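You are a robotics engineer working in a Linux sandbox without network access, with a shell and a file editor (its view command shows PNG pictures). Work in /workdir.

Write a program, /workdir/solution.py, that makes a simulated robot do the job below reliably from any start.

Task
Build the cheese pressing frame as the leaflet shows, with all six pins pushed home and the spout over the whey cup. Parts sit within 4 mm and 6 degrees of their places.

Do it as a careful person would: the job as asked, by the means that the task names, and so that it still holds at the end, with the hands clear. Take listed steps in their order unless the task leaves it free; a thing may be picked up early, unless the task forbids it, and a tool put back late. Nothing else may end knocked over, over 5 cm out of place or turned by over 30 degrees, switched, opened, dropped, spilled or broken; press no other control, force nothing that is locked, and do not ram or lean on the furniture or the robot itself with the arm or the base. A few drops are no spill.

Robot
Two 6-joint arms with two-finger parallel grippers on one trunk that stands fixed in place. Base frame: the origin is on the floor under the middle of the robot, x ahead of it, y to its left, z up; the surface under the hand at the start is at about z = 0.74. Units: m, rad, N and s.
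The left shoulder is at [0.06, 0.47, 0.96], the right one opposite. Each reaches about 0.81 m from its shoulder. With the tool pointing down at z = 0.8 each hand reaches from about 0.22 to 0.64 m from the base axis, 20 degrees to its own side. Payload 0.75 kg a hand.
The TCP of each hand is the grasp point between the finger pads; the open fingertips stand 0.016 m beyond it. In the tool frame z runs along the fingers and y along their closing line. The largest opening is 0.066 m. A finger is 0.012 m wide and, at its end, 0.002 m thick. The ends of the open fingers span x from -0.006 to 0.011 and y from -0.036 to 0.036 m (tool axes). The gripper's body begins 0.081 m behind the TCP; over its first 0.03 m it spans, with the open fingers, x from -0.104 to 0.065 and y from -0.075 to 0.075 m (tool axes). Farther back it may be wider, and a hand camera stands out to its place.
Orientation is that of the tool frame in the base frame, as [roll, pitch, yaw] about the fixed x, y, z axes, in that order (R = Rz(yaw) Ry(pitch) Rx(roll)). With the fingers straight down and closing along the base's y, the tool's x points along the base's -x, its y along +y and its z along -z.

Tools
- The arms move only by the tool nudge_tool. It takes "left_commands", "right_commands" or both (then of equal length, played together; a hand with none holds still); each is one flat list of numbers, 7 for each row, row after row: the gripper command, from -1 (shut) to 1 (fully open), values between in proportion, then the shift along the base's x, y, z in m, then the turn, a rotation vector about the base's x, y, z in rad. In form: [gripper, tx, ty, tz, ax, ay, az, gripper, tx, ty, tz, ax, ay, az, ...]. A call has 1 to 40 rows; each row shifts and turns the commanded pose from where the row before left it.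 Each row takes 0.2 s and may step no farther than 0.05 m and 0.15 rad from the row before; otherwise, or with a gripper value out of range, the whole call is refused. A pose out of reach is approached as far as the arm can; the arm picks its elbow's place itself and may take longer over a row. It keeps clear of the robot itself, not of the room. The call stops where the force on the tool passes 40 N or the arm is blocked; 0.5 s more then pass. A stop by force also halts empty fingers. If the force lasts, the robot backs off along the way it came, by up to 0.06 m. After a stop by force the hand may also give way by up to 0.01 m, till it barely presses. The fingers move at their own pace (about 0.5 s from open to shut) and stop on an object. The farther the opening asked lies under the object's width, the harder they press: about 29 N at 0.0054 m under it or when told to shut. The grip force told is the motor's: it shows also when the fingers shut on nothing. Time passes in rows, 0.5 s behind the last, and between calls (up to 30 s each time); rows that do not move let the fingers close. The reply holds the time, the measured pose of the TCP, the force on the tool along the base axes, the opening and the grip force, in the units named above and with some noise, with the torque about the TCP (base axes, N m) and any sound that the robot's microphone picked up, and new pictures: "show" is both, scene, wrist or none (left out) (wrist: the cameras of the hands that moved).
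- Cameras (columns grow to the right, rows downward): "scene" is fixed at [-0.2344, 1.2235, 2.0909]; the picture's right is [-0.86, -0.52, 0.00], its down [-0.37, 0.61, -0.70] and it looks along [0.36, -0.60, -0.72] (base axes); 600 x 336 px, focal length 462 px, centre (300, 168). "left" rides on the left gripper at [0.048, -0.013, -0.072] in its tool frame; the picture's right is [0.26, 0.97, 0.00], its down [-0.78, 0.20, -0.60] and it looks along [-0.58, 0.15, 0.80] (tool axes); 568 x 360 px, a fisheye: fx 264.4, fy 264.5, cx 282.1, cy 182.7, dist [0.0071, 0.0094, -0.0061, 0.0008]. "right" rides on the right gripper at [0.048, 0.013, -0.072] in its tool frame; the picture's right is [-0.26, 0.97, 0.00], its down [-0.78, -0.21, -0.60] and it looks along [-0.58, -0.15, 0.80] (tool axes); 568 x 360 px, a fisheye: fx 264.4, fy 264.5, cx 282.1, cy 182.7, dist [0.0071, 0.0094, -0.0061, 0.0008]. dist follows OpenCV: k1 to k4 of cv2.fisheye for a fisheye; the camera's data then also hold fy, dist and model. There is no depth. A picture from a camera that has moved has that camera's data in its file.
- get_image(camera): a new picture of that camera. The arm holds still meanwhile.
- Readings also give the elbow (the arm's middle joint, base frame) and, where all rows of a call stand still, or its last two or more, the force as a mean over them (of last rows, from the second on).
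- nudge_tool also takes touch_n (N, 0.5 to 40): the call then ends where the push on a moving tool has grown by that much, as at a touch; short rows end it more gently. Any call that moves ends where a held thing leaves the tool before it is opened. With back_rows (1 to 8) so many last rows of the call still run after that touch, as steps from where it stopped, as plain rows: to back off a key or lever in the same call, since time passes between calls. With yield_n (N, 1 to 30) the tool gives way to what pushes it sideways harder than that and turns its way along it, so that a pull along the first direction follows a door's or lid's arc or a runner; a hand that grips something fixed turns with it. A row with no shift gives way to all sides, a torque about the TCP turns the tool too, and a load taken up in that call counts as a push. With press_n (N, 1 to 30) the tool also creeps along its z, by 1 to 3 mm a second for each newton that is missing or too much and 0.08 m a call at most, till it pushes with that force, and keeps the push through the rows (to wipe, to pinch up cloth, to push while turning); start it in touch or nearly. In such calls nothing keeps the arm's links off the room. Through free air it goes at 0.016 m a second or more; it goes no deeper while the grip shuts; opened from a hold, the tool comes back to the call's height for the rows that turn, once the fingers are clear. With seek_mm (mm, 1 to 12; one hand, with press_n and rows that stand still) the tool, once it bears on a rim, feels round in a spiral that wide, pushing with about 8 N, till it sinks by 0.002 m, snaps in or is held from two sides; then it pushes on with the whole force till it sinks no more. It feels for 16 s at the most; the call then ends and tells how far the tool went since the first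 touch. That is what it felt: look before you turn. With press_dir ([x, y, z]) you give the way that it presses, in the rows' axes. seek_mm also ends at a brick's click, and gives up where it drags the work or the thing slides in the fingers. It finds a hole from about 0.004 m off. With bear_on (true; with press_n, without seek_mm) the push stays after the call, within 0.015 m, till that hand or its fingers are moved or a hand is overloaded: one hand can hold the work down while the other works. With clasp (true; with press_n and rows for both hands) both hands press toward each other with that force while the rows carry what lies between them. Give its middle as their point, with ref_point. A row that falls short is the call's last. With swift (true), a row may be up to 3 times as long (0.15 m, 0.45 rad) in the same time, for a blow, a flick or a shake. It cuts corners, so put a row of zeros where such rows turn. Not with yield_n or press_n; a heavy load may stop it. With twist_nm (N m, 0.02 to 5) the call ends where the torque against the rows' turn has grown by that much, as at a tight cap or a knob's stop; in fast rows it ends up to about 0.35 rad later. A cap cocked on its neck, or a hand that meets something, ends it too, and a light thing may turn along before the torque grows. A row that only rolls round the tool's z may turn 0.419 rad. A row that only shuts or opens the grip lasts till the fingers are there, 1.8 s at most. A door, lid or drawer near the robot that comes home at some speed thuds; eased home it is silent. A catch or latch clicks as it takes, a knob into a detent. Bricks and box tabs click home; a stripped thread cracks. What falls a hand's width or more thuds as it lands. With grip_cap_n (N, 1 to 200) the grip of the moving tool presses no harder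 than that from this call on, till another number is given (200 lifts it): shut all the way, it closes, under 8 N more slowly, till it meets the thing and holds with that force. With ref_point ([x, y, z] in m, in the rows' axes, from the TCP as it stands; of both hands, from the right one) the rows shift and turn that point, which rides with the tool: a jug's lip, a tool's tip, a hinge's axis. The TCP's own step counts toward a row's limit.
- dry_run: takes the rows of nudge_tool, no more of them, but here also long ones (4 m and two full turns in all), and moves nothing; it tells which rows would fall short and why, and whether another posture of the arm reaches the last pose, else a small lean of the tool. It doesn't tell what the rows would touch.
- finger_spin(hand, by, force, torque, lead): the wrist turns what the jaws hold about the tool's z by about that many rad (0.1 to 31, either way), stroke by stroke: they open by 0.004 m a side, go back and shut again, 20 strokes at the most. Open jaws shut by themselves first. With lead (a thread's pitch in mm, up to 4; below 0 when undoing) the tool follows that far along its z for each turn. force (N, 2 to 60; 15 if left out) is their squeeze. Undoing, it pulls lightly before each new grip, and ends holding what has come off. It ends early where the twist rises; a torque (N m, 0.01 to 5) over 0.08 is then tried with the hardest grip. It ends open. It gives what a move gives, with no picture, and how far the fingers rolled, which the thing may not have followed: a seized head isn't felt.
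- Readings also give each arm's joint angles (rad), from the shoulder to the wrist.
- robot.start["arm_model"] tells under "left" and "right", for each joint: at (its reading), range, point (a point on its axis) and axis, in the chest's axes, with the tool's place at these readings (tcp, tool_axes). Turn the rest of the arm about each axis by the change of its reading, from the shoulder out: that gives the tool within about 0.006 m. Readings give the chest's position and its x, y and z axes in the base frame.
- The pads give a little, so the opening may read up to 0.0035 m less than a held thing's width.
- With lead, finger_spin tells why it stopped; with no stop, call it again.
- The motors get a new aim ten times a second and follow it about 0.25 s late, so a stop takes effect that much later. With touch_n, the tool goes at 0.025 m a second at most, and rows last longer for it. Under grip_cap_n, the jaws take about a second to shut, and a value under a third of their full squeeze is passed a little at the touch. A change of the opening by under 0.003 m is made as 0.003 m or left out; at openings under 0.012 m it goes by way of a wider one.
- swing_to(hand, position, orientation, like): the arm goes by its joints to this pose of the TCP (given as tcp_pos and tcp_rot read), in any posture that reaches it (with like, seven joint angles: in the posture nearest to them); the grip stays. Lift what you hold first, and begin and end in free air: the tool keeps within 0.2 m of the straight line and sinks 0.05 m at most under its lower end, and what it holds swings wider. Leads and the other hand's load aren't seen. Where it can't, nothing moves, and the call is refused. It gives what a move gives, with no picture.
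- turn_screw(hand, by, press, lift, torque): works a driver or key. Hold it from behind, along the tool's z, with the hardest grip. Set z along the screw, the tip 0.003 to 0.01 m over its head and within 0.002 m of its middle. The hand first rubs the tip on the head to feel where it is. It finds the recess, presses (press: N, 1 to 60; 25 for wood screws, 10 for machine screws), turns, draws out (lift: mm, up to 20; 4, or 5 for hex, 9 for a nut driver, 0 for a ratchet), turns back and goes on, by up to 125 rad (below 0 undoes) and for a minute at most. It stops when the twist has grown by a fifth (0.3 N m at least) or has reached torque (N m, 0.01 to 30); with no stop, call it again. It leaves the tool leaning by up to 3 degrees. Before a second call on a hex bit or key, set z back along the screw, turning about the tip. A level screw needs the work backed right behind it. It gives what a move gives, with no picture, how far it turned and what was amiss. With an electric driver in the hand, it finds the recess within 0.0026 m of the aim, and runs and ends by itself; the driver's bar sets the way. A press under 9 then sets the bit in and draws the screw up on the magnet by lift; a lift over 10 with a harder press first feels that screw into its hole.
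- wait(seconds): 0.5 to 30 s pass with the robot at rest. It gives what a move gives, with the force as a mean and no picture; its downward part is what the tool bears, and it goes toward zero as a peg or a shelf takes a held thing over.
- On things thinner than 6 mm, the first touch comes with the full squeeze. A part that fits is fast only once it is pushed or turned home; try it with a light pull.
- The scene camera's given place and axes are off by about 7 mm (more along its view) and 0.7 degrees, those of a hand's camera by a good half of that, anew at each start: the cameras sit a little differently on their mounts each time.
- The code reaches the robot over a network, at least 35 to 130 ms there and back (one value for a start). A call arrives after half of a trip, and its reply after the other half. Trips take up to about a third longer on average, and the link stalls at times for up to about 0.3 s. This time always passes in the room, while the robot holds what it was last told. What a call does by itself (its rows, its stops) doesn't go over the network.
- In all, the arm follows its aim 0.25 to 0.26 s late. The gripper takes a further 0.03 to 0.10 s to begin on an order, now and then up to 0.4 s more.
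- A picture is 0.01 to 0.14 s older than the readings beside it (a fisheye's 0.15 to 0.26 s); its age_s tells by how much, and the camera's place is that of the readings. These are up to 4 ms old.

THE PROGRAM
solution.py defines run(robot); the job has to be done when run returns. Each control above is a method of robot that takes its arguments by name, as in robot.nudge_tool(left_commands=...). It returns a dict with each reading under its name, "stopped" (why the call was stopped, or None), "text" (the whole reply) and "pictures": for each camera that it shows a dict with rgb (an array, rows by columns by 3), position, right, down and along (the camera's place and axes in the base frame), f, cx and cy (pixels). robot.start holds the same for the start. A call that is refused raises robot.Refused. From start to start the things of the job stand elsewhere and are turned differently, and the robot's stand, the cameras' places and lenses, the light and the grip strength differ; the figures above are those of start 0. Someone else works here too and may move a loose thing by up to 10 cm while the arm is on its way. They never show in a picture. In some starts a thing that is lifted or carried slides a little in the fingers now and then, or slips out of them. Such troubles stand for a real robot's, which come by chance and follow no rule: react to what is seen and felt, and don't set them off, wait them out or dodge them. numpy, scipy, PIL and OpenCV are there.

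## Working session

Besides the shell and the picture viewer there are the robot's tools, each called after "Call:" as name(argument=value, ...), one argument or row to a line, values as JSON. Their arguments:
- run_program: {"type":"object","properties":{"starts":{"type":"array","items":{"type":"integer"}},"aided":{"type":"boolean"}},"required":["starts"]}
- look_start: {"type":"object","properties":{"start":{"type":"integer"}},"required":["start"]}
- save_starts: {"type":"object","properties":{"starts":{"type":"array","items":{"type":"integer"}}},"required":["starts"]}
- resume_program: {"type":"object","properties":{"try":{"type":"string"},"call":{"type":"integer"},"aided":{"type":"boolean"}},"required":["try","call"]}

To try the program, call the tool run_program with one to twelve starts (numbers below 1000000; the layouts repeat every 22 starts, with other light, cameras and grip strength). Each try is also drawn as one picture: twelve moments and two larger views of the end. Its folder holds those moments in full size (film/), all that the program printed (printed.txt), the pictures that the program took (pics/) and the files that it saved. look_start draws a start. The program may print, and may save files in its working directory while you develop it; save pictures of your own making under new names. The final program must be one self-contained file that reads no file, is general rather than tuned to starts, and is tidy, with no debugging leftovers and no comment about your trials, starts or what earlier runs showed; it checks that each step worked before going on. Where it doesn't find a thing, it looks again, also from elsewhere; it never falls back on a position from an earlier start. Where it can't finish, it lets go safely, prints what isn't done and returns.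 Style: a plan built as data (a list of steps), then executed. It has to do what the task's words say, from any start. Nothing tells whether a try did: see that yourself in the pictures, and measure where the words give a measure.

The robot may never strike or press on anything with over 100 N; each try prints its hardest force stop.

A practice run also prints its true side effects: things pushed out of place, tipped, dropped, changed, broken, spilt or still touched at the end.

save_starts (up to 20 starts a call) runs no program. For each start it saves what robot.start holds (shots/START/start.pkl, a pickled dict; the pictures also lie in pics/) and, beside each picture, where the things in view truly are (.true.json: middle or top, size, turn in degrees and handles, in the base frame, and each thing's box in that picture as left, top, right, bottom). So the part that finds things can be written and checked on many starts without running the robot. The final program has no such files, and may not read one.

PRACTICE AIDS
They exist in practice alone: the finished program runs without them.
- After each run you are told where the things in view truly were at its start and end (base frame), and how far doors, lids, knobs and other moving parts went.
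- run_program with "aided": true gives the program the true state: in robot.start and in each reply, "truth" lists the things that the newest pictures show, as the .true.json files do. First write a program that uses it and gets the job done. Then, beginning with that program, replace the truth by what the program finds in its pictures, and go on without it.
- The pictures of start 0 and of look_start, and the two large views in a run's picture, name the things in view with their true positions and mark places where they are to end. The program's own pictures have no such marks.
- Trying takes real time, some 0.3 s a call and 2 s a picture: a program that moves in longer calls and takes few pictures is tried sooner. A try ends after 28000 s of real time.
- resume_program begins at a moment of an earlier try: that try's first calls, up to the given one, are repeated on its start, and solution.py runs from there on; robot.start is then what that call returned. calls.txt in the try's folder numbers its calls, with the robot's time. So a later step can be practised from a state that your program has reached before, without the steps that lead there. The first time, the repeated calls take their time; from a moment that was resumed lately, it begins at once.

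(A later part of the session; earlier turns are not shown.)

```bash
cd /workdir; cat src/h_finder.py
```

```text
# ---------------------------------------------------------------- finding things

# Colours as warmth, greenness and lightness (logarithms; the table sets the white balance): means and spreads.
COLOURS = {
    "white": ((0.0, 0.01, 0.3), (0.14, 0.07, 0.45)), "brown": ((0.53, 0.025, -0.3), (0.24, 0.06, 0.55)),
    "pale": ((0.5, 0.1, 0.05), (0.24, 0.07, 0.3)), "cheese": ((0.4, 0.14, 0.15), (0.25, 0.1, 0.4)),
    "blue": ((-0.8, 0.0, -0.2), (0.24, 0.08, 0.42)), "yellow": ((0.88, 0.3, -0.4), (0.35, 0.14, 0.5)),
    "dark": ((-0.02, 0.01, -0.7), (0.14, 0.06, 0.35)), "red": ((0.87, -0.32, -0.25), (0.3, 0.14, 0.45)),
}
LYING = np.array([[0, 0, 1.0], [1, 0, 0], [0, 1, 0]])


def scattered(features, count):
    """Indices of rows that lie far apart."""
    chosen, apart = [], np.full(len(features), np.inf)
    for _ in range(min(count, len(features))):
        chosen.append(int(np.argmax(apart)))
        apart = np.minimum(apart, np.linalg.norm(features - features[chosen[-1]], axis=1))
    return chosen


class Kind:
    """How a kind of thing looks, and how it lies on the table."""

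    def __init__(self, name, colour, sweep, rotation=np.eye(3), count=1, coloured=lambda x, y, z: True):
        """The sweep is the range of turns on the table, in degrees, that a search has to try."""
        self.name, self.shape, self.colour, self.sweep, self.count = name, SHAPES[name], colour, sweep * DEG, count
        low, high = self.shape.bounds
        points = np.random.default_rng(0).uniform(low - 9 * MM, high + 9 * MM, (12000, 3))
        depth, painted = self.shape.distance(points), coloured(*points.T / MM)
        core, halo = points[painted & (depth < -1.2 * MM)], points[painted & (depth > 5 * MM) & (depth < 9 * MM)]
        self.core, self.halo = core[:40], halo[scattered(halo, 80)]
        turned = self.shape.skeleton @ rotation.T
        middle = (turned.min(0) + turned.max(0)) / 2
        self.resting = frame([-middle[0], -middle[1], -turned[:, 2].min()], rotation)

    def at(self, x, y, yaw):
        return frame([x, y, TABLE], rz(yaw)) @ self.resting

    def stencil(self):
        """Some of the level edges that show from above when it lies: their points and headings."""
        eye = carry(inverse(self.resting), [0.01, 0.02, 3.0])
        points, tangents = self.shape.edges(eye)
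        keep = ~self.shape.hides(eye, points + self.resting[2, :3] * 0.6 * MM)
        points, tangents = carry(self.resting, points), tangents @ self.resting[:3, :3].T
        keep &= (np.abs(tangents[:, 2]) < 0.4) & (points[:, 2] > 0.5 * MM) & (points[:, 2] < 0.07)
        points, headings = points[keep], np.arctan2(tangents[keep, 1], tangents[keep, 0])
        chosen = scattered(np.column_stack([points, 0.01 * np.cos(2 * headings), 0.01 * np.sin(2 * headings)]), 48)
        return points[chosen], headings[chosen]

    def yaws(self):
        reach = np.linalg.norm(self.stencil[0][:, :2], axis=1).max()
        count = max(1, int(self.sweep / min(0.006 / reach, 12 * DEG)))
        return (np.arange(count) / count - 0.5) * self.sweep

    def doubt(self, wide):
        """How far its pose may differ from a supposed one on the table. Pins and the peg may lie on other things."""
        height, tilt = {"pin": (6 * MM, 10 * DEG), "peg": (3 * MM, 0.5 * DEG)}.get(self.name, (0.3 * MM, 0.3 * DEG))
        return spread([wide, wide, height], [tilt, tilt, wide / MM * DEG])


KINDS = {kind.name: kind for kind in (
    Kind("base", "brown", 120, coloured=lambda x, y, z: (z < 18) & (x > -64)),
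    Kind("pin rest", "white", 180), Kind("guide bar", "brown", 180), Kind("lever", "brown", 360),
    Kind("tall post", "pale", 360, LYING), Kind("short post", "pale", 360, LYING), Kind("plunger", "white", 360, LYING),
    Kind("dish", "white", 360), Kind("mould", "cheese", 0, coloured=lambda x, y, z: (z > 34) & (np.hypot(x, y) < 18)),
    Kind("follower", "blue", 0), Kind("cup", "yellow", 0), Kind("peg", "yellow", 0), Kind("large weight", "dark", 0),
    Kind("middling weight", "dark", 0), Kind("small weight", "dark", 0),
    Kind("pin", "red", 360, count=6, coloured=lambda x, y, z: x < -2),
)}


class Overhead:
    """A view laid flat at a few levels, telling how near each cell is to an edge of each heading."""

    CELL, HEADINGS, BORDER = 3 * MM, 12, 56
    LEVELS = np.array([5, 11, 18, 27, 40, 58]) * MM

    def __init__(self, shot):
        self.shot, self.view = shot, shot.view
        centre = self.view.pose[:2, 3] + 0.3 * self.view.pose[:2, 2]
        self.xs, self.ys = (np.arange(max(c - 0.38, low), min(c + 0.38, high), self.CELL)
                            for c, low, high in zip(centre, (0.1, -0.75), (0.95, 0.8)))
        self.grid = np.stack(np.meshgrid(self.xs, self.ys, [TABLE], indexing="ij"), -1)[:, :, 0]
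        self.pixels = [self.view.project(self.grid + EZ * level) for level in self.LEVELS]
        self.nearness, self.likeness = functools.cache(self._nearness), functools.cache(self._likeness)

    def _nearness(self, level):
        view, pixels = self.view, self.pixels[level]
        along_x, along_y = np.gradient(pixels, axis=(0, 1))
        area = np.abs(along_x[..., 0] * along_y[..., 1] - along_x[..., 1] * along_y[..., 0])
        distances = view.lookup(view.chamfer().transpose(1, 2, 0), pixels)
        maps = []
        for angle in np.arange(self.HEADINGS) * np.pi / self.HEADINGS:
            tangent = np.cos(angle) * along_x + np.sin(angle) * along_y
            bins = np.rint(np.arctan2(tangent[..., :1], -tangent[..., 1:]) / np.pi * View.BINS).astype(int) % View.BINS
            width = np.maximum(0.8 * area / (np.linalg.norm(tangent, axis=-1) + 1e-9), 1.1)
            maps.append(np.exp(-0.5 * (np.take_along_axis(distances, bins, 2)[..., 0] / width) ** 2))
        maps = np.array(maps, np.float32)
        return np.pad((maps - 0.5 * maps.mean(0)) * view.shows(pixels), ((0, 0), (self.BORDER,) * 2, (self.BORDER,) * 2))

    def _likeness(self, level, colour):
        pixels = self.pixels[level]
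        return np.pad((self.shot.likeness(pixels, colour) * self.view.shows(pixels)).astype(np.float32), self.BORDER)

    def propose(self, kind, count):
        """The best few poses for a kind of thing lying on the table."""
        (points, headings), core = kind.stencil, carry(kind.resting, kind.core[:16])
        levels, core_levels = (np.abs(p[:, 2:] - self.LEVELS).argmin(1) for p in (points, core))
        rows, columns = self.grid.shape[:2]
        best, best_yaw = np.zeros((rows, columns), np.float32), np.zeros((rows, columns))
        for yaw in kind.yaws():
            cells, core_cells = (np.rint(p @ rz(yaw)[:2].T / self.CELL).astype(int) + self.BORDER for p in (points, core))
            bins = np.rint((headings + yaw) / np.pi * self.HEADINGS).astype(int) % self.HEADINGS
            edge = sum(self.nearness(level)[k, i:i + rows, j:j + columns] for level, k, (i, j) in zip(levels, bins, cells))
            fill = sum(self.likeness(level, kind.colour)[i:i + rows, j:j + columns] for level, (i, j) in zip(core_levels, core_cells))
            score = edge / len(points) * np.minimum(fill / len(core) / 0.4, 1)
            best_yaw[score > best] = yaw
            np.maximum(best, score, out=best)
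        for _ in range(count):
            i, j = np.unravel_index(np.argmax(best), best.shape)
            if best[i, j] < 0.18:
                return
            best[max(i - 3, 0):i + 4, max(j - 3, 0):j + 4] = 0
            yield kind.at(self.xs[i], self.ys[j], best_yaw[i, j])


@dataclass(eq=False)
class Candidate:
    """A thing that a picture seems to show."""
    kind: Kind
    start: np.ndarray
    found: Fit
    whole: float
    merit: float

    @property
    def pose(self):
        return nudged(self.start, self.found.step)


class Shot:
    """A picture of a hand's camera, taken at the pose that the belief holds, and what can be learned from it."""

    def __init__(self, belief, side, picture):
        self.belief, self.side, self.view = belief, side, View(picture)
        limb = belief.limbs[side]
        self.open = self.view.free.copy()
        self._mask_fingers()
        red, green, blue = np.log(self.view.smooth + 10).transpose(2, 0, 1)
        self.tones = np.dstack([red - blue, green - (red + blue) / 2, (red + green + blue) / 3])
        table = (self.beyond > 0) & (red - blue < -0.12) & (np.abs(self.tones[..., 1]) < 0.12) & (blue > 4.5)
        self.clipped = self.view.smooth.max(2) > 247
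        if table.sum() > 6000:
            limb.table_tone[2] = np.median(self.tones[table, 2])
        if (table & ~self.clipped).sum() > 6000:
            limb.table_tone[:2] = np.median(self.tones[table & ~self.clipped, :2], axis=0)
        self.tones -= (limb.table_tone - (-0.31, 0.03, 0)) * (0.6, 0.6, 1)

    def _mask_fingers(self):
        limb, view = self.belief.limbs[self.side], self.view
        view.pose = limb.mount
        grid = np.stack(np.meshgrid(np.arange(0.5, view.width, 2), np.arange(0.5, view.height, 2)), -1)
        eye = limb.mount[:3, 3]
        hidden = finger_shape(limb.gap).hides(eye, eye + 0.2 * view.rays(grid.reshape(-1, 2)), 0.6 * MM)
        hidden = cv2.resize(hidden.reshape(grid.shape[:2]).astype(np.uint8), (view.width, view.height))
        self.beyond = self.open & (1 - hidden)
        self.refresh()

    def refresh(self, thing=None):
        """Brings the view up to the belief. Only a thing in this hand can lie in front of the fingers."""
        self.view.pose = self.belief.camera(self.side)
        self.view.free = self.open if thing is not None and thing.holder == self.side else self.beyond

    def screens(self, but=None):
        belief = self.belief
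        bodies = [Body(thing.shape, belief.pose(thing)) for thing in belief.things if thing is not but and not thing.lost]
        if but is not None and but.holder == self.side:
            bodies.append(belief.hand_bodies(self.side)[0])
        return bodies + belief.hand_bodies(other_side(self.side)) + belief.table.fixtures

    def likeness(self, pixels, colour):
        """How well pixels match a colour. Overexposed ones may be paler."""
        (mean, wide), tones = np.array(COLOURS[colour]), self.view.lookup(self.tones, pixels)
        plain, pale = ((((tones - mean * fade) / wide) ** 2).sum(-1) for fade in (1, np.array([0.5, 0.7, 1])))
        return np.exp(-0.5 * np.where(self.view.lookup(self.clipped, pixels), np.minimum(plain, pale), plain))

    def well_placed(self, thing_pose, shape):
        """Whether the camera is near enough to a thing, and high enough over it, to judge what it is."""
        ray = self.view.pose[:3, 3] - carry(thing_pose, shape.ball[0])
        return np.linalg.norm(ray) < 0.46 and unit(ray)[2] > 0.72

    def _in_sight(self, points, screens, margin=0.0):
        seen, eye = self.view.shows(self.view.project(points)), self.view.pose[:3, 3]
        for screen in screens:
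            into = inverse(screen.pose)
            seen &= ~screen.shape.hides(carry(into, eye), carry(into, points), margin)
        return seen

    def colouring(self, kind, pose, screens):
        """How much of the thing is in sight, how well that has its colour, and how much the colour spills over."""
        body = Body(kind.shape, pose)
        screens = in_the_way(self.view, body, screens)
        core, halo = carry(pose, kind.core), carry(pose, kind.halo)
        seen = self._in_sight(core, screens)
        fill = self.likeness(self.view.project(core[seen]), kind.colour).mean() if seen.any() else 0.0
        whole = min(seen.mean(), self.view.shows(self.view.project(carry(pose, kind.shape.skeleton))).mean())
        beside = self._in_sight(2 * halo - self.view.pose[:3, 3], screens + [body], 3 * MM)
        spill = np.sort(self.likeness(self.view.project(halo[beside]), kind.colour))[-3:].mean() if beside.any() else 0.0
        return whole, fill, spill

    def map_table(self):
        """Notes where the picture shows the bare table."""
        table = self.belief.table
        self.refresh()
        pixels = self.view.project(table.grid)
        warmth, greenness, lightness = self.view.lookup(self.tones, pixels).transpose(2, 0, 1)
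        near = self.view.shows(pixels) & (np.linalg.norm(table.grid - self.view.pose[:3, 3], axis=2) < 0.6)
        table.seen |= near
        table.bare |= near & (warmth < -0.13) & (np.abs(greenness - 0.02) < 0.08) & (lightness > -0.4)
        for base in self.belief.of_kind("base"):
            table.place_fixtures(base.pose[:3, 3])

    def calibrate(self):
        """Finds the camera's place on the hand from the edges of the fingers."""
        belief, limb = self.belief, self.belief.limbs[self.side]
        self.view.free = self.open
        slopes = belief.tool_slopes(self.side) - belief.camera_slopes(self.side, limb.tool()[:3, 3])
        found = fit(self.view, belief.hand_bodies(self.side)[0], belief.doubt(slopes), [], belief.rng)
        if found and found.agreement > 0.6:
            belief.absorb(slopes, found.information, found.pull, spread(0.3 * MM, 0.4 * DEG))
        self._mask_fingers()

    def learn(self, thing, found):
        belief, origin = self.belief, self.belief.pose(thing)[:3, 3]
        floor = 0.05 * MM + 0.0012 * np.linalg.norm(origin - self.view.pose[:3, 3])
        belief.absorb(belief.slopes(thing) - belief.camera_slopes(self.side, origin), found.information, found.pull,
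                      spread(floor, floor / thing.shape.ball[1]))
        thing.sightings += 1

    def track(self, thing, slack=None):
        """Fits a known thing, if need be with some slack, and learns from it. True if it shows, False if it should but does not."""
        belief, pose, kind = self.belief, self.belief.pose(thing), KINDS[thing.kind]
        self.refresh(thing)
        prior = belief.doubt(belief.slopes(thing) - belief.camera_slopes(self.side, pose[:3, 3]))
        loose = not (thing.holder or thing.fitted or thing.kind == "base")
        slacks = [np.zeros((6, 6))] + ([slack] * 2 if slack is not None else [kind.doubt(4 * MM)] * loose)
        screens, fits, verdict = self.screens(thing), [], None
        for slack in slacks:
            found = fit(self.view, Body(thing.shape, pose), prior + slack, screens, belief.rng)
            if found is None or found.extent < 12:
                break
            whole, fill, _ = self.colouring(kind, nudged(pose, found.step), screens)
            surprise = found.step @ np.linalg.solve(prior + slack, found.step)
            if found.weakest > 0.3 and surprise < 40 and (fill > 0.08 or whole < 0.3 or not loose):
                fits.append((found.agreement - 0.06 * slack.any(), found, slack))
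            verdict = False if whole >= 0.8 or loose and found.extent > 60 and found.agreement < 0.22 else None
            if fits and fits[-1][0] > 0.62 or loose and verdict is None:
                break
        merit, found, slack = max(fits, key=lambda one: one[0], default=(0, None, None))
        if merit < (0.46 if thing.holder or len(slacks) > 2 else 0.54):
            return verdict
        belief.loosen(thing, slack)
        self.learn(thing, found)
        return True

    def track_all(self, slacks):
        """Fits all things, the large and sure ones first, and returns what track() says of each."""
        things = [thing for thing in self.belief.things if not thing.lost]
        things.sort(key=lambda thing: (thing.kind != "base", thing in slacks, -thing.shape.ball[1]))
        return {thing: self.track(thing, slacks.get(thing)) for thing in things}

    def candidates(self, overhead, kind):
        belief, screens = self.belief, self.screens()
        for pose in overhead.propose(kind, 2 * kind.count + 1):
            if belief.occupied(kind.name, pose):
                continue
            camera = belief.doubt(belief.camera_slopes(self.side, pose[:3, 3]))
            found = fit(self.view, Body(kind.shape, pose), camera + kind.doubt(30 * MM), screens, belief.rng,
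                        camera + kind.doubt(2.5 * MM))
            if found and found.extent > 14:
                whole, fill, spill = self.colouring(kind, nudged(pose, found.step), screens)
                merit = found.agreement - 1.5 * max(0.62 - found.weakest, 0) - max(0.45 - fill, 0) - 0.25 * max(spill - 0.4, 0) * (kind.name not in FIXED)
                yield Candidate(kind, pose, found, whole, merit)

    def discover(self, names, merit=0.66, whole=0.96):
        """Looks for missing things of these kinds and adds those that show clearly."""
        belief = self.belief
        self.refresh()
        names = [name for name in names if belief.missing(name)]
        overhead = Overhead(self) if names else None
        found = [one for name in names for one in self.candidates(overhead, KINDS[name])]
        claimed = []
        for one in sorted(found, key=lambda one: -(one.merit - 0.5) * one.found.extent):
            name = one.kind.name
            if one.merit < merit - 0.08 or not belief.missing(name) or belief.occupied(name, one.pose, claimed):
                continue
            plain = one.whole >= whole and self.well_placed(one.pose, one.kind.shape)
            if one.merit > merit and (one.whole > 0.6 if name in FIXED else plain):
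                thing = belief.add(name, one.start, one.kind.doubt(30 * MM))
                self.learn(thing, one.found)
            else:
                claimed.append(Body(one.kind.shape, one.pose))
                belief.hints.append(one)
        self.refresh()
```

```bash
cd /workdir; cat src/j_scene.py src/m_plan.py
```

```text
# ---------------------------------------------------------------- collisions and routes

def skin(shape, spacing):
    """Points about the spacing apart on the surface of a shape, its corners among them."""
    low, high = shape.bounds
    points = np.random.default_rng(0).uniform(low - 2 * MM, high + 2 * MM, (20000, 3))
    for _ in range(2):
        depth = shape.distance(points)
        slope = np.column_stack([shape.distance(points + 1e-5 * axis) - depth for axis in np.eye(3)])
        points = points - unit(slope) * depth[:, None]
    points = np.vstack([shape.skeleton, points[np.abs(shape.distance(points)) < 0.3 * MM]])
    chosen, apart = [], np.full(len(points), np.inf)
    while apart.max() > 0.75 * spacing:
        chosen.append(np.argmax(apart))
        apart = np.minimum(apart, np.linalg.norm(points - points[chosen[-1]], axis=1))
    return points[chosen]


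@functools.cache
def part_skin(kind):
    return skin(SHAPES[kind], 12 * MM)


@functools.cache
def hand_skin():
    """Points on the hand with its fingers shut, the way each one moves as they open, and the room each one needs."""
    tips = [(x, sign * y, 16) for x in (-1.6, 3.2, 8.1) for y in (0.01, 2.5) for sign in (1, -1)]
    fine, coarse, palm = skin(finger_shape(0.001), 6 * MM), skin(finger_shape(0.001), 13 * MM), skin(PALM, 22 * MM)
    fingers = np.vstack([fine[fine[:, 2] > -0.012], coarse[coarse[:, 2] <= -0.012]])
    fingers[:, 1] -= 0.5 * MM * np.sign(fingers[:, 1])
    fingers = np.vstack([np.array(tips) * MM, fingers])
    points = np.vstack([fingers, palm])
    opening = np.concatenate([np.sign(fingers[:, 1]) / 2, np.zeros(len(palm))])[:, None] * EY
    return points, opening, np.interp(-points[:, 2], [-0.012, 0.04, 0.08, 0.2], np.array([0.8, 3, 6, 12]) * MM)


def arm_bodies(belief, side):
    """One arm and its hand, as obstacles."""
    limb = belief.limbs[side]
    _, elbow, wrist = limb.chain.links(limb.joints + limb.offsets)
    links = Shape(20)
    links.tube(limb.chain.shoulder / MM, elbow[0] / MM, 60)
    links.tube(elbow[0] / MM, wrist[0] / MM, 48)
    return [Body(links, np.eye(4))] + belief.hand_bodies(side)


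class Scene:
    """The obstacles for one arm, as the belief has them now. Alone, it counts on the other arm making way if that can."""

    FAR = 30 * MM

    def __init__(self, belief, side, without=(), alone=False, ghosts=()):
        self.belief, self.side, self.limb = belief, side, belief.limbs[side]
        self.things = {thing: Body(thing.shape, belief.pose(thing)) for thing in belief.things
                       if not thing.lost and thing.holder != side and thing not in without}
        self.fixtures = [*belief.table.fixtures, *belief.table.beyond, *ghosts, Body(SHAPES["robot"], frame(self.limb.chain.shoulder))]
        self.other = [] if alone and belief.held(other_side(side)) in (None, *without) else arm_bodies(belief, other_side(side))

    def distances(self, points, bodies):
        """For rows of points the distance of each to the nearest body, if that is near."""
        flat = np.ascontiguousarray(points.reshape(-1, 3).T)
        best, low, high = np.full(flat.shape[1], 1.0), flat.min(1), flat.max(1)
        for body in bodies:
            middle = carry(body.pose, body.shape.ball[0])
            half = np.abs(body.pose[:3, :3]) @ (body.shape.bounds[1] - body.shape.ball[0]) + 2.5 * self.FAR
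            if (middle + half > low).all() and (middle - half < high).all():
                near = np.flatnonzero((np.abs(flat - middle[:, None]) < half[:, None]).all(0))
                own = body.pose[:3, :3].T @ (flat[:, near] - body.pose[:3, 3:])
                best[near] = np.minimum(best[near], body.shape.distance(own.T))
        return best.reshape(points.shape[:-1])

    def room(self, joints, gap, load=None):
        """The room to spare, up to FAR, at true joint angles: from the table, and from everything else.

        The load is a kind of part and its pose in the tool's frame.
        """
        tools, elbows, wrists = self.limb.chain.links(joints)
        points, opening, needs = hand_skin()
        hand = points + opening * np.reshape(gap, (-1, 1, 1))
        hand = hand @ tools[:, :3, :3].transpose(0, 2, 1) + tools[:, None, :3, 3]
        fore = wrists[:, None] + np.linspace(0, 1, 8)[:, None] * (elbows - wrists)[:, None]
        bodies = list(self.things.values())
        points, needs = np.concatenate([hand, fore], 1), np.concatenate([needs, np.full(8, 55 * MM)])
        table = (points[..., 2] - TABLE - needs).min(1)
        rest = (self.distances(points, bodies + self.fixtures) - needs).min(1)
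        if self.other:
            rest = np.minimum(rest, (self.distances(points[:, ::-2], self.other) - needs[::-2]).min(1) - 15 * MM)
        if load:
            poses = tools @ load[1]
            points = part_skin(load[0]) @ poses[:, :3, :3].transpose(0, 2, 1) + poses[:, None, :3, 3]
            rest = np.minimum(rest, self.distances(points, bodies + self.fixtures + self.other).min(1))
            table = np.minimum(table, points[..., 2].min(1) - TABLE)
        return np.minimum(table, self.FAR), np.minimum(rest, self.FAR)

    def load(self):
        held = self.belief.held(self.side)
        return held and (held.kind, held.pose)

    def way_out(self, gap):
        """The pose to which the hand gets most freely by a short straight move, or None. Half of the ways lie between the jaws."""
        tool = self.limb.tool()
        ways = self.belief.rng.normal(0.6 * (EZ - tool[:3, 2]), 1, (160, 3))
        ways[::2] -= np.outer(ways[::2] @ tool[:3, 1], tool[:3, 1])
        poses = np.array([[shifted(tool, length * MM * way) for length in (5, 12, 22, 35, 50)] for way in unit(ways)])
        strain, joints = strains(self.limb, poses)
        room = np.minimum(*self.room(joints.reshape(-1, 6), gap, self.load())).reshape(strain.shape)
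        merit = np.where(np.isfinite(strain[:, 1:]).all(1), room.clip(max=3 * MM).sum(1) + 0.2 * room[:, -1], -np.inf)
        return poses[merit.argmax(), -1] if np.isfinite(merit.max()) else None

    def route(self, goal, gap):
        """Waypoints (true joint angles) of a free way from where the arm is to the goal, or None.

        Edges between drawn nodes are checked as the search comes upon them, and cost the more the tighter they are.
        """
        chain, rng, held, load = self.limb.chain, self.belief.rng, self.belief.held(self.side), self.load()
        ends = np.array([self.limb.joints + self.limb.offsets, goal])
        tools = chain.links(ends)[0]
        end_room = np.minimum(*self.room(ends, gap, load))

        def toll(joints):
            poses, room = chain.links(joints)[0], np.minimum(*self.room(joints, gap, load))
            wanted = np.min([np.linalg.norm(poses[:, :3, 3] - tool[:3, 3], axis=1) / 4 + 0.025 * np.abs(joints - end).max(1)
                             + there - 2 * MM for tool, end, there in zip(tools, ends, end_room)], axis=0).clip(max=22 * MM)
            tipped = (poses @ held.pose)[:, 2, 2] < 0.6 if held and held.kind in ("cup", "dish", "mould") else False
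            return np.where((room < np.minimum(wanted, 4 * MM)) | tipped, np.inf, 0.003 * (np.maximum(wanted - room, 0) / MM) ** 2)

        def detour(joints, wide):
            """A node near these joint angles that is clear of everything, if there is one."""
            pose = chain.pose(joints)
            poses = np.repeat(pose[None], 24, 0)
            inward = unit((chain.shoulder - pose[:3, 3]) * (1, 1, 0))
            shifts = rng.uniform(0, wide, (24, 1)) * EZ + rng.uniform(0, wide, (24, 1)) ** 2 / wide * inward + rng.normal(0, wide / 8, (24, 3))
            poses[:, :3, 3] += shifts
            drawn = chain.solve(poses)
            drawn[:, 3:] = np.where(rng.random((24, 1)) < 0.5, joints[3:], drawn[:, 3:])
            costs = np.linalg.norm(shifts, axis=1) + 0.03 * chain.strain(drawn) + toll(drawn) + 10 * (self.FAR - np.minimum(*self.room(drawn, gap, load)))
            return drawn[np.argsort(costs)[:min(np.isfinite(costs).sum(), 1)]]

        def ways_out(end, tool):
            """Nodes to which the hand gets from an end most freely, and some high above it."""
            shifts = np.vstack([0.05 * EZ, 0.12 * EZ, -0.06 * tool[:3, 2], 0.07 * unit(rng.normal(0.9 * EZ, 1, (24, 3)))])
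            drawn = chain.solve(np.array([shifted(tool, shift) for shift in shifts]))
            lines = end + np.array([0.15, 0.3, 0.5, 0.75, 1])[:, None, None] * (drawn - end)
            costs = toll(lines.reshape(-1, 6)).reshape(5, -1).sum(0) + 0.01 * chain.strain(drawn) + 0.02 * (np.arange(len(drawn)) > 2)
            return np.vstack([drawn[np.argsort(costs)[:3]], end + np.outer([0.3, 0.55], [0, -1, 0, 0, 0.5, 0])])

        raised = np.vstack([ways_out(end, tool) for end, tool in zip(ends, tools)])
        nodes, tolls, best = np.vstack([ends, raised[np.isfinite(chain.strain(raised) + toll(raised))]]), {}, None
        for turn_count in range(240):
            lengths = np.linalg.norm((nodes[:, None] - nodes) * (0.5, 0.5, 0.4, 0.15, 0.2, 0.12), axis=2)
            costs = lengths + 0.03 + 0.02 * turn_count * lengths ** 2
            for (i, j), paid in tolls.items():
                costs[i, j] = costs[j, i] = lengths[i, j] + 0.03 + paid
            previous = dijkstra(costs, indices=1, return_predecessors=True)[1]
            if previous[0] < 0:
                nodes = np.vstack([nodes, detour(nodes[rng.integers(len(nodes), size=2)].mean(0), 0.3)])
                continue
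            path = [0]
            while path[-1] != 1:
                path.append(previous[path[-1]])
            edges = [tuple(sorted(edge)) for edge in zip(path, path[1:])]
            unknown = [edge for edge in edges if edge not in tolls]
            if not unknown:
                best = nodes[path]
                if sum(tolls[edge] for edge in edges) < 0.02 + 0.005 * turn_count:
                    break
            i, j = max(unknown, key=lengths.__getitem__) if unknown else max(edges, key=tolls.get)
            line = np.linspace(nodes[i], nodes[j], int(lengths[i, j] / 0.014) + 2)
            paid = toll(line)
            tolls[i, j] = paid.max()
            if paid.max() > 0.02 and (np.isfinite(paid.max()) or turn_count % 4 == 3):
                nodes = np.vstack([nodes, detour(line[rng.choice(np.flatnonzero(paid == paid.max()))], 0.12 + 0.002 * turn_count)])
        return best


# ---------------------------------------------------------------- the leaflet's steps

@dataclass
class Mouth:
    """An opening of a mate and the point of the part that goes into it, each in its own frame, and how deep (all in mm)."""
    mate: str
    at: tuple
    tip: tuple
    depth: float


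@dataclass
class Step:
    """Fits a kind of part, from then on known by its name, into one or two mouths (the outer one first).

    During a helped step the right hand holds the lever up.
    """
    name: str
    kind: str
    mouths: tuple
    way: tuple = (0, 0, 1)
    helped: bool = False


def seat_step(kind, *mouths):
    return Step(kind, kind, mouths)


def pin_step(name, *holes, helped=False):
    """Each hole is given by its part and its place on that part's near face."""
    return Step(name, "pin", tuple(Mouth(mate, at, (40, 0, 0), 40 - at[0] + holes[0][1][0]) for mate, at in holes), (-1, 0, 0), helped)


FOOT = (0, 0, 0)
PLAN = [
    seat_step("short post", Mouth("base", (0, -85, 56), FOOT, 36)),
    seat_step("tall post", Mouth("base", (0, 85, 56), FOOT, 36)),
    pin_step("right socket pin", ("base", (-16.5, -85, 42))),
    pin_step("left socket pin", ("base", (-16.5, 85, 42))),
    seat_step("cup", Mouth("base", (-96.7, 0, 9), FOOT, 6)),
    seat_step("dish", Mouth("base", (0, 0, 26), FOOT, 6)),
    seat_step("mould", Mouth("dish", (0, 0, 8.2), FOOT, 4.2)),
    seat_step("follower", Mouth("mould", (0, 0, 59.9), FOOT, 18)),
    seat_step("guide bar", Mouth("tall post", (0, 0, 194.6), (0, 85, 0.2), 79.8), Mouth("short post", (0, 0, 154.8), (0, -85, 0.2), 40)),
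    pin_step("right bar pin", ("short post", (-10.6, 0, 142.2))),
    pin_step("left bar pin", ("tall post", (-10.6, 0, 142.2))),
    seat_step("plunger", Mouth("guide bar", (0, 0, 17.6), FOOT, 56.3)),
    seat_step("lever", Mouth("plunger", (0, -9.7, 118.8), (0, -9.7, 0), 25.5), Mouth("tall post", (0, -10.6, 194.6), (0, 74.4, 0), 10.5)),
    pin_step("pivot pin", ("tall post", (-10.6, 0, 180.6)), helped=True),
    pin_step("plunger pin", ("plunger", (-9.7, 0, 104)), ("lever", (-5.4, 0, 10.8))),
    seat_step("peg", Mouth("lever", (0, -150.2, 20.6), FOOT, 15.2)),
    seat_step("large weight", Mouth("peg", (0, 0, 80.5), FOOT, 61.5)),
    seat_step("middling weight", Mouth("peg", (0, 0, 80.5), FOOT, 45.5)),
    seat_step("small weight", Mouth("peg", (0, 0, 80.5), FOOT, 29.5)),
]

# Without a pin the lever lies tipped. It comes in steeper still, one fork after the other, and is pressed down, turning in the jaws.
# For its pin it is raised till it bears on the tall post alone.
TIPPED = next(step for step in PLAN if step.name == "lever")
STEEP = seat_step("lever", *(replace(mouth, depth=depth) for mouth, depth in zip(TIPPED.mouths, (37, 17.3))))
RAISED, LEVEL = (seat_step("lever", Mouth("plunger", (0, 0, 118.8), (0, 0, 10.8), depth), Mouth("tall post", (0, 0, 194.6), (0, 85, 10.8), 14))
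                 for depth in (9.6, 14))


def way_in(step):
    return STEEP if step is TIPPED else step


def seat_of(step, poses, mates=(), height=0.0, anchor=None):
    """The berth of a step's part, given the poses of the parts before it by name.

    With a height it is that far out of its seat, and with an anchor exactly in line with that mouth.
    """
    rotation = poses[step.mouths[0].mate if len(step.mouths) == 1 else "base"][:3, :3]
    way, ends = np.array(step.way, float), []
    for mouth in step.mouths:
        inside = mouth.depth * MM - height
        ends.append(carry(poses[mouth.mate], np.array(mouth.at) * MM - way * max(inside, 0)) + rotation @ way * max(-inside, 0))
    ends, tips = np.array(ends), np.array([mouth.tip for mouth in step.mouths]) * MM
    if (tips != tips[0]).any():
        rotation = turn(np.cross(unit(rotation @ (tips[1] - tips[0])), unit(ends[1] - ends[0]))) @ rotation
    origins = ends - tips @ rotation.T
    origin = origins[[anchor is None or mouth.tip == anchor.tip for mouth in step.mouths]].mean(0)
    return Berth(frame(origin, rotation), rotation @ way, step.mouths[0].depth * MM, mates)
```

```bash
cd /workdir; cat src/k_planner.py
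```

```text
# ---------------------------------------------------------------- choosing arms, grips, spots and viewpoints

@dataclass
class Berth:
    """Where a part is taken or left: its pose there, the way out, how far that runs in its mates, and the mates."""
    pose: np.ndarray
    way: np.ndarray = field(default_factory=EZ.copy)
    depth: float = 0.0
    mates: tuple = ()


@dataclass
class Hold:
    """How an arm serves a berth: the grip, the symmetry that the part is turned by, and the opening of the jaws."""
    cost: float
    side: str
    grip: Grip
    symmetry: np.ndarray
    gap: float


@dataclass
class Move:
    """The next move of a part: the hold that picks it up, and the spot for it if it cannot go straight to its seat."""
    cost: float
    thing: Thing
    pick: Hold
    spot: Berth = None


BACK_OFF = 60 * MM      # the open hand comes and goes this far along its fingers
STAND_OFF = 25 * MM     # a part is brought this near to its mates by a free route
RELAY_COST = 1.6        # of setting a part down and taking it anew; an easy hold costs nothing
POOR = 4.5
NO_MOVE = Move(np.inf, None, None)
EYE = np.array([48, 0, -72]) * MM   # the camera, in the tool's frame
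SPOUT = np.array([-76, 0, 28]) * MM
KNOB_END = np.array([-21.5, 0, -2]) * MM
SAG = frame([0, 0, -0.5 * MM], ry(-2.5 * DEG))      # of a pin in its hole, under the weight of its knob
FRONT = unit(np.array([-1, 0, 0.6]))


@functools.cache
def usable_grips(kind):
    """The grips in which the part stays clear of the palm. Those that hide its leading end or its spout from the camera cost more."""
    palm, grips = hand_skin()[0][~hand_skin()[1].any(1)], []
    for grip in GRIPS[kind][0]:
        if SHAPES[kind].distance(carry(grip.tool, palm)).min() > 5 * MM:
            end = carry(inverse(grip.tool), {"pin": (0.04, 0, 0), "dish": SPOUT}.get(kind, (0, 0, 0)))
            hidden = end[0] > EYE[0] and kind not in ("lever", "guide bar") or kind == "dish" and abs(end[1]) < 0.05
            grips.append(replace(grip, cost=grip.cost + 0.5 * hidden))
    return grips


def stations(tools, berth):
    """Tool poses on the way of the open hand to the part, and on the way of the part out of the berth."""
    backs, outs = np.array([0, 0.2, 0.5, 1]) * BACK_OFF, np.linspace(0, berth.depth + STAND_OFF, 4)[1:]
    poses = np.repeat(tools[:, None], len(backs) + len(outs), 1)
    poses[:, :len(backs), :3, 3] -= backs[:, None] * tools[:, None, :3, 2]
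    poses[:, len(backs):, :3, 3] += outs[:, None] * berth.way
    return poses, len(backs)


def strains(limb, tools):
    joints = limb.chain.solve(tools).reshape(tools.shape[:-2] + (6,))
    return limb.chain.strain(joints - limb.offsets), joints


def right_way_up(kind, pose):
    """The symmetries that leave a part, as it lies, with that side up for which its grips are made."""
    ups = (pose @ GRIPS[kind][1])[:, 2, :3] @ (-EY if KINDS[kind].resting[2, 1] else EZ)
    return GRIPS[kind][1][ups > ups.max() - 0.02]


def opening_for(width, spare=8 * MM):
    return np.clip(width + spare, 13 * MM, MAX_GAP)


def holds(scene, kind, berth, grips, taking):
    """The best hold for each of these grips that can serve the berth."""
    if not grips:
        return {}
    symmetries = GRIPS[kind][1] if berth.mates else right_way_up(kind, berth.pose)
    in_part = np.array([grip.tool for grip in grips])
    which, turned = (grid.ravel() for grid in np.indices((len(grips), len(symmetries))))
    poses, opened = stations(berth.pose @ symmetries[turned] @ in_part[which], berth)
    strain, joints = strains(scene.limb, poses)
    cost = strain.max(1)
    if kind == "pin" and not berth.mates:
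        cost += 2 * np.abs((berth.pose @ symmetries[turned])[:, 2, 1])
    keep = np.flatnonzero(cost < 2.5)
    if not len(keep):
        return {}
    if berth.mates:
        cost += 2 * strain[:, [0, -1]].max(1)
    which, turned, joints, cost = which[keep], turned[keep], joints[keep], cost[keep]
    widths = np.array([grips[k].width for k in which])
    sunk = 6 * MM if scene.belief.held(scene.side) and not (taking or berth.mates) else 0.8 * MM    # a part may be let go just above the table

    def crowding(rows, gaps):
        table, rest = (room.reshape(rows.shape[:2]).min(1) for room in scene.room(rows.reshape(-1, 6), np.repeat(gaps, rows.shape[1])))
        return np.where((table > -sunk) & (rest > -1.2 * MM), 1.2 * np.clip(1 - rest / (8 * MM), 0, 2) ** 2, np.inf)

    cost = cost + crowding(joints[:, opened:], widths) / 2
    best = {}
    for spare, extra in ((20 * MM, 0.0), (11 * MM, 0.3), (6 * MM, 0.9)) if taking else ((8 * MM, 0.0),):
        gaps = opening_for(widths, spare)
        total = cost + crowding(joints[:, :opened], gaps) + extra
        for k in np.flatnonzero(np.isfinite(total)):
            grip = grips[which[k]]
            if grip not in best or total[k] < best[grip].cost:
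                best[grip] = Hold(total[k], scene.side, grip, symmetries[turned[k]], gaps[k])
    return best


def free_spots(belief, thing, count):
    """Random poses in which the part would lie on the bare table clear of all others, and the room round each."""
    table, kind = belief.table, KINDS[thing.kind]
    free = table.top.copy()
    for body in table.fixtures + [Body(other.shape, other.pose) for other in belief.things
                                  if other is not thing and not other.lost and not other.holder]:
        rows, columns = table.cells(carry(body.pose, body.shape.skeleton))
        cv2.fillConvexPoly(free, cv2.convexHull(np.column_stack([columns, rows]).astype(np.int32)), 0)
    room = cv2.distanceTransform(free, cv2.DIST_L2, 5) * table.CELL
    cells = table.grid[(room > 20 * MM) & (table.grid[..., 0] < 0.7)]
    poses = np.tile(np.eye(4), (count, 1, 1))
    poses[:, :3, :3], poses[:, :3, 3] = rz(belief.rng.uniform(-np.pi, np.pi, count)), cells[belief.rng.integers(len(cells), size=count)]
    poses = poses @ kind.resting
    room = room[table.cells(part_skin(kind.name)[:60] @ poses[:, :3, :3].transpose(0, 2, 1) + poses[:, None, :3, 3])].min(1)
    return poses[room > 11 * MM], room[room > 11 * MM]


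def reach_costs(belief, kind, poses, others):
    """For each pose on the table a lower bound on the cost of serving it, with the holds at the move's other end."""
    best = np.full(len(poses), np.inf)
    for side, other in others.items():
        grips = sorted(other, key=lambda grip: grip.cost + other[grip].cost)[:40]
        if grips:
            limb = belief.limbs[side]
            near = np.flatnonzero(np.linalg.norm((poses[:, :3, 3] - limb.chain.shoulder)[:, :2], axis=1) < 0.72)
            in_part = right_way_up(kind, poses[0])[::1 + (kind not in ("pin", "guide bar")), None] @ np.array([grip.tool for grip in grips])
            costs = strains(limb, poses[near, None, None] @ in_part)[0] + [grip.cost + other[grip].cost for grip in grips]
            best[near] = np.minimum(best[near], costs.min((1, 2), initial=np.inf))
    return best


def cost_of(move):
    return move.cost


def steadying_grips():
    """The grips that sit squarely on the lever and keep the hand to the right of the plunger."""
    return [grip for grip in usable_grips("lever") if abs(grip.tool[2, 1]) < 0.01 and carry(grip.tool, hand_skin()[0])[:, 1].max() < -5 * MM]


def easiest(served):
    """The best of the holds of both arms, or None."""
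    return min((hold for side in served for hold in served[side].values()), key=lambda hold: hold.grip.cost + hold.cost, default=None)


def cheapest(first, second):
    """The cost of the best pair of holds with the same arm and grip, and the first of that pair."""
    pairs = [(grip.cost + hold.cost + second[side][grip].cost, hold)
             for side in first for grip, hold in first[side].items() if grip in second.get(side, ())]
    return min(pairs, key=lambda pair: pair[0], default=(np.inf, None))


class Planner:
    """Works out moves for one part. Things may be thought away, and ghosts (pairs of a side and a body) there once it is fitted."""

    def __init__(self, belief, thing, without=(), ghosts=(), berth=None):
        self.belief, self.thing, self.kind, self.berth = belief, thing, thing.kind, berth or Berth(thing.pose)
        self.scenes = {side: Scene(belief, side, (thing, *without), True, [body for whose, body in ghosts if whose == side])
                       for side in SIDES if belief.held(side) in (None, thing)}
        self.now = Planner(belief, thing, without, (), berth) if ghosts else self

    def serve(self, berth, taking, among=None):
        return {side: holds(scene, self.kind, berth, list(among.get(side, ())) if among else usable_grips(self.kind), taking)
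                for side, scene in self.scenes.items()}

    def picks(self):
        if self.thing.holder:
            grip = replace(self.thing.grip, tool=inverse(self.thing.pose), cost=0.0)
            return {self.thing.holder: {grip: Hold(0.0, self.thing.holder, grip, np.eye(4), grip.width)}}
        return self.serve(self.berth, True)

    def ease(self):
        """The cost of the easiest pick."""
        hold = easiest(self.picks)
        return hold.grip.cost + hold.cost if hold else np.inf

    def fittings(self, seat):
        """The holds that can bring the part into a seat. There are none while a loose thing lies in its way."""
        scene = next(iter(self.scenes.values()))
        swept = carry(seat.pose, part_skin(self.kind)) + np.linspace(0, seat.depth + STAND_OFF, 8)[:, None, None] * seat.way
        if scene.distances(swept, [body for thing, body in scene.things.items() if thing not in seat.mates]).min() < 1.5 * MM:
            return {}
        grips = {side: usable_grips(self.kind) + list(self.picks.get(side, ())) * bool(self.thing.holder) for side in SIDES}
        return self.serve(seat, False, {side: [grip for grip in grips[side] if not grip.makeshift] for side in SIDES})

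    def direct(self, fittings):
        cost, pick = cheapest(self.picks, fittings)
        return Move(cost, self.thing, pick)

    def relay(self, fittings=None, dislike=lambda places: 0):
        """The best move to a spot on the table, from which the part can then be fitted (if fittings are given)."""
        best = NO_MOVE
        for enough in (RELAY_COST + 1.5, POOR, POOR + 1):
            best = self.better_relay(best, fittings, dislike)
            if best.cost < enough:
                break
        return best

    def pass_on(self, side):
        """A move that at least brings the part well into the reach of an arm, or nearer to it."""
        def beyond(places):
            return np.maximum(np.linalg.norm((places - self.belief.limbs[side].chain.shoulder)[..., :2], axis=-1) - 0.63, 0)

        now = beyond(carry(self.belief.pose(self.thing) @ inverse(KINDS[self.kind].resting), np.zeros(3)))
        move = self.relay(None, lambda places: np.where(beyond(places) > max(now - 0.015, 0), np.inf, 25 * beyond(places)))
        return replace(move, cost=move.cost + 2 * RELAY_COST)

    def better_relay(self, best, fittings, dislike):
        """Draws a new set of spots, and tries the most promising ones."""
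        poses, room = free_spots(self.belief, self.thing, 12000)
        within, picks = np.ones(len(poses), bool), self.now.picks
        for served in filter(None, (picks, fittings)):
            shoulders = np.reshape([self.belief.limbs[side].chain.shoulder[:2] for side in served if served[side]], (-1, 2))
            within &= (np.linalg.norm(poses[:, None, :2, 3] - shoulders, axis=2) < 0.7).any(1)
        plain = RELAY_COST + 0.6 * np.clip(1 - room / (45 * MM), 0, 1) ** 2 + dislike(poses[:, :3, 3])
        within = np.flatnonzero(within & (plain < best.cost))[:900]
        if not len(within):
            return best
        poses, plain = poses[within], plain[within]
        bounds = plain + reach_costs(self.belief, self.kind, poses, picks)
        if fittings:
            bounds += reach_costs(self.belief, self.kind, poses, fittings)
        for tried, k in enumerate(np.argsort(bounds)[:40]):
            if bounds[k] + 0.03 * tried >= best.cost:
                break
            spot = Berth(poses[k])
            cost, pick = cheapest(picks, self.now.serve(spot, False, picks))
            if fittings and np.isfinite(cost):
                cost += cheapest(self.serve(spot, True, fittings), fittings)[0]
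            if cost + plain[k] < best.cost:
                best = Move(cost + plain[k], self.thing, pick, spot)
        return best


def prod(belief, pin, end, seat, run):
    """The arm and tool pose with which the shut fingertips best meet the end of a pin, coming some way along its axis."""
    tilt, swing, flip = (grid.ravel() * DEG for grid in np.meshgrid([15, 22, 30, 38, 46, 55], [-30, -15, 0, 15, 30], [0, 180]))
    tools = np.tile(np.eye(4), (len(tilt), 1, 1))
    tools[:, :3, :3] = rz(swing) @ ry(-tilt) @ DOWN @ rz(flip)
    corners = np.column_stack([np.where(flip, 8.1, -1.6), 0 * flip, 0 * flip + 16]) * MM
    tools[:, :3, 3] = end - np.einsum("nij,nj->ni", tools[:, :3, :3], corners)
    poses = np.array([[tool, shifted(tool, run * seat.way), backed(shifted(tool, 10 * MM * seat.way), 40 * MM)] for tool in tools])
    best = (np.inf, None, None)
    for side in SIDES:
        if not belief.held(side):
            strain, joints = strains(belief.limbs[side], poses)
            room = np.minimum(*Scene(belief, side, (pin,), True).room(joints.reshape(-1, 6), 0.0)).reshape(strain.shape).min(1)
            cost = (strain.max(1) + np.where(room > 0, 1.2 * np.clip(1 - room / (8 * MM), 0, 1) ** 2, np.inf) + np.abs(tilt - 30 * DEG)
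                    + np.abs(swing) + 0.3 * np.linalg.norm(joints[:, 0] - belief.limbs[side].joints, axis=1))
            if cost.min() < best[0]:
                best = cost.min(), side, tools[cost.argmin()]
    return best[1:]


def viewpoints(belief, side, target, distance, within, tried, axis):
    """Joint angles, best first, from which the camera sees a point clear of the fingers, from within some degrees of an axis."""
    limb, scene = belief.limbs[side], Scene(belief, side)
    sight = unit(limb.mount[:3, :3] @ [0, -0.36, 1])
    yaw, pitch, roll, far = (grid.ravel() for grid in np.meshgrid(
        np.arange(-180, 180, 15) * DEG, np.arange(-70, 51, 10) * DEG, np.array([-20, 0, 20]) * DEG, [0.85, 1, 1.2]))
    tools = np.tile(np.eye(4), (len(yaw), 1, 1))
    tools[:, :3, :3] = rz(yaw) @ ry(pitch) @ rx(roll) @ DOWN
    rays = tools[:, :3, :3] @ sight
    eyes = target - rays * distance * far[:, None]
    tools[:, :3, 3] = eyes - tools[:, :3, :3] @ limb.mount[:3, 3]
    strain, joints = strains(limb, tools)
    cost = (strain + 0.2 * np.linalg.norm(joints - limb.joints, axis=1) + 1.5 * np.abs(np.log(far)) + 0.5 * np.abs(roll)
            + 4 * np.maximum(np.arccos(np.clip(-rays @ axis, -1, 1)) - within * DEG, 0))
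    for eye in tried:
        cost += 2 * np.exp(-np.linalg.norm(eyes - eye, axis=1) / (0.35 * distance))
    order = np.argsort(cost)[:200]
    order = order[np.isfinite(cost[order])]
    if not len(order):
        return []
    room = np.minimum(*scene.room(joints[order], MAX_GAP, scene.load()))
    cost = np.where(room > 15 * MM, cost[order], np.inf)
    for body in list(scene.things.values()) + scene.fixtures + scene.other:
        into = inverse(body.pose)
        if body.shape.distance(carry(into, [target]))[0] > 12 * MM:
            cost += 2 * body.shape.hides(carry(into, target), carry(into, eyes[order]), 4 * MM)
    return [joints[order[k]] for k in np.argsort(cost)[:4] if np.isfinite(cost[k])]
```

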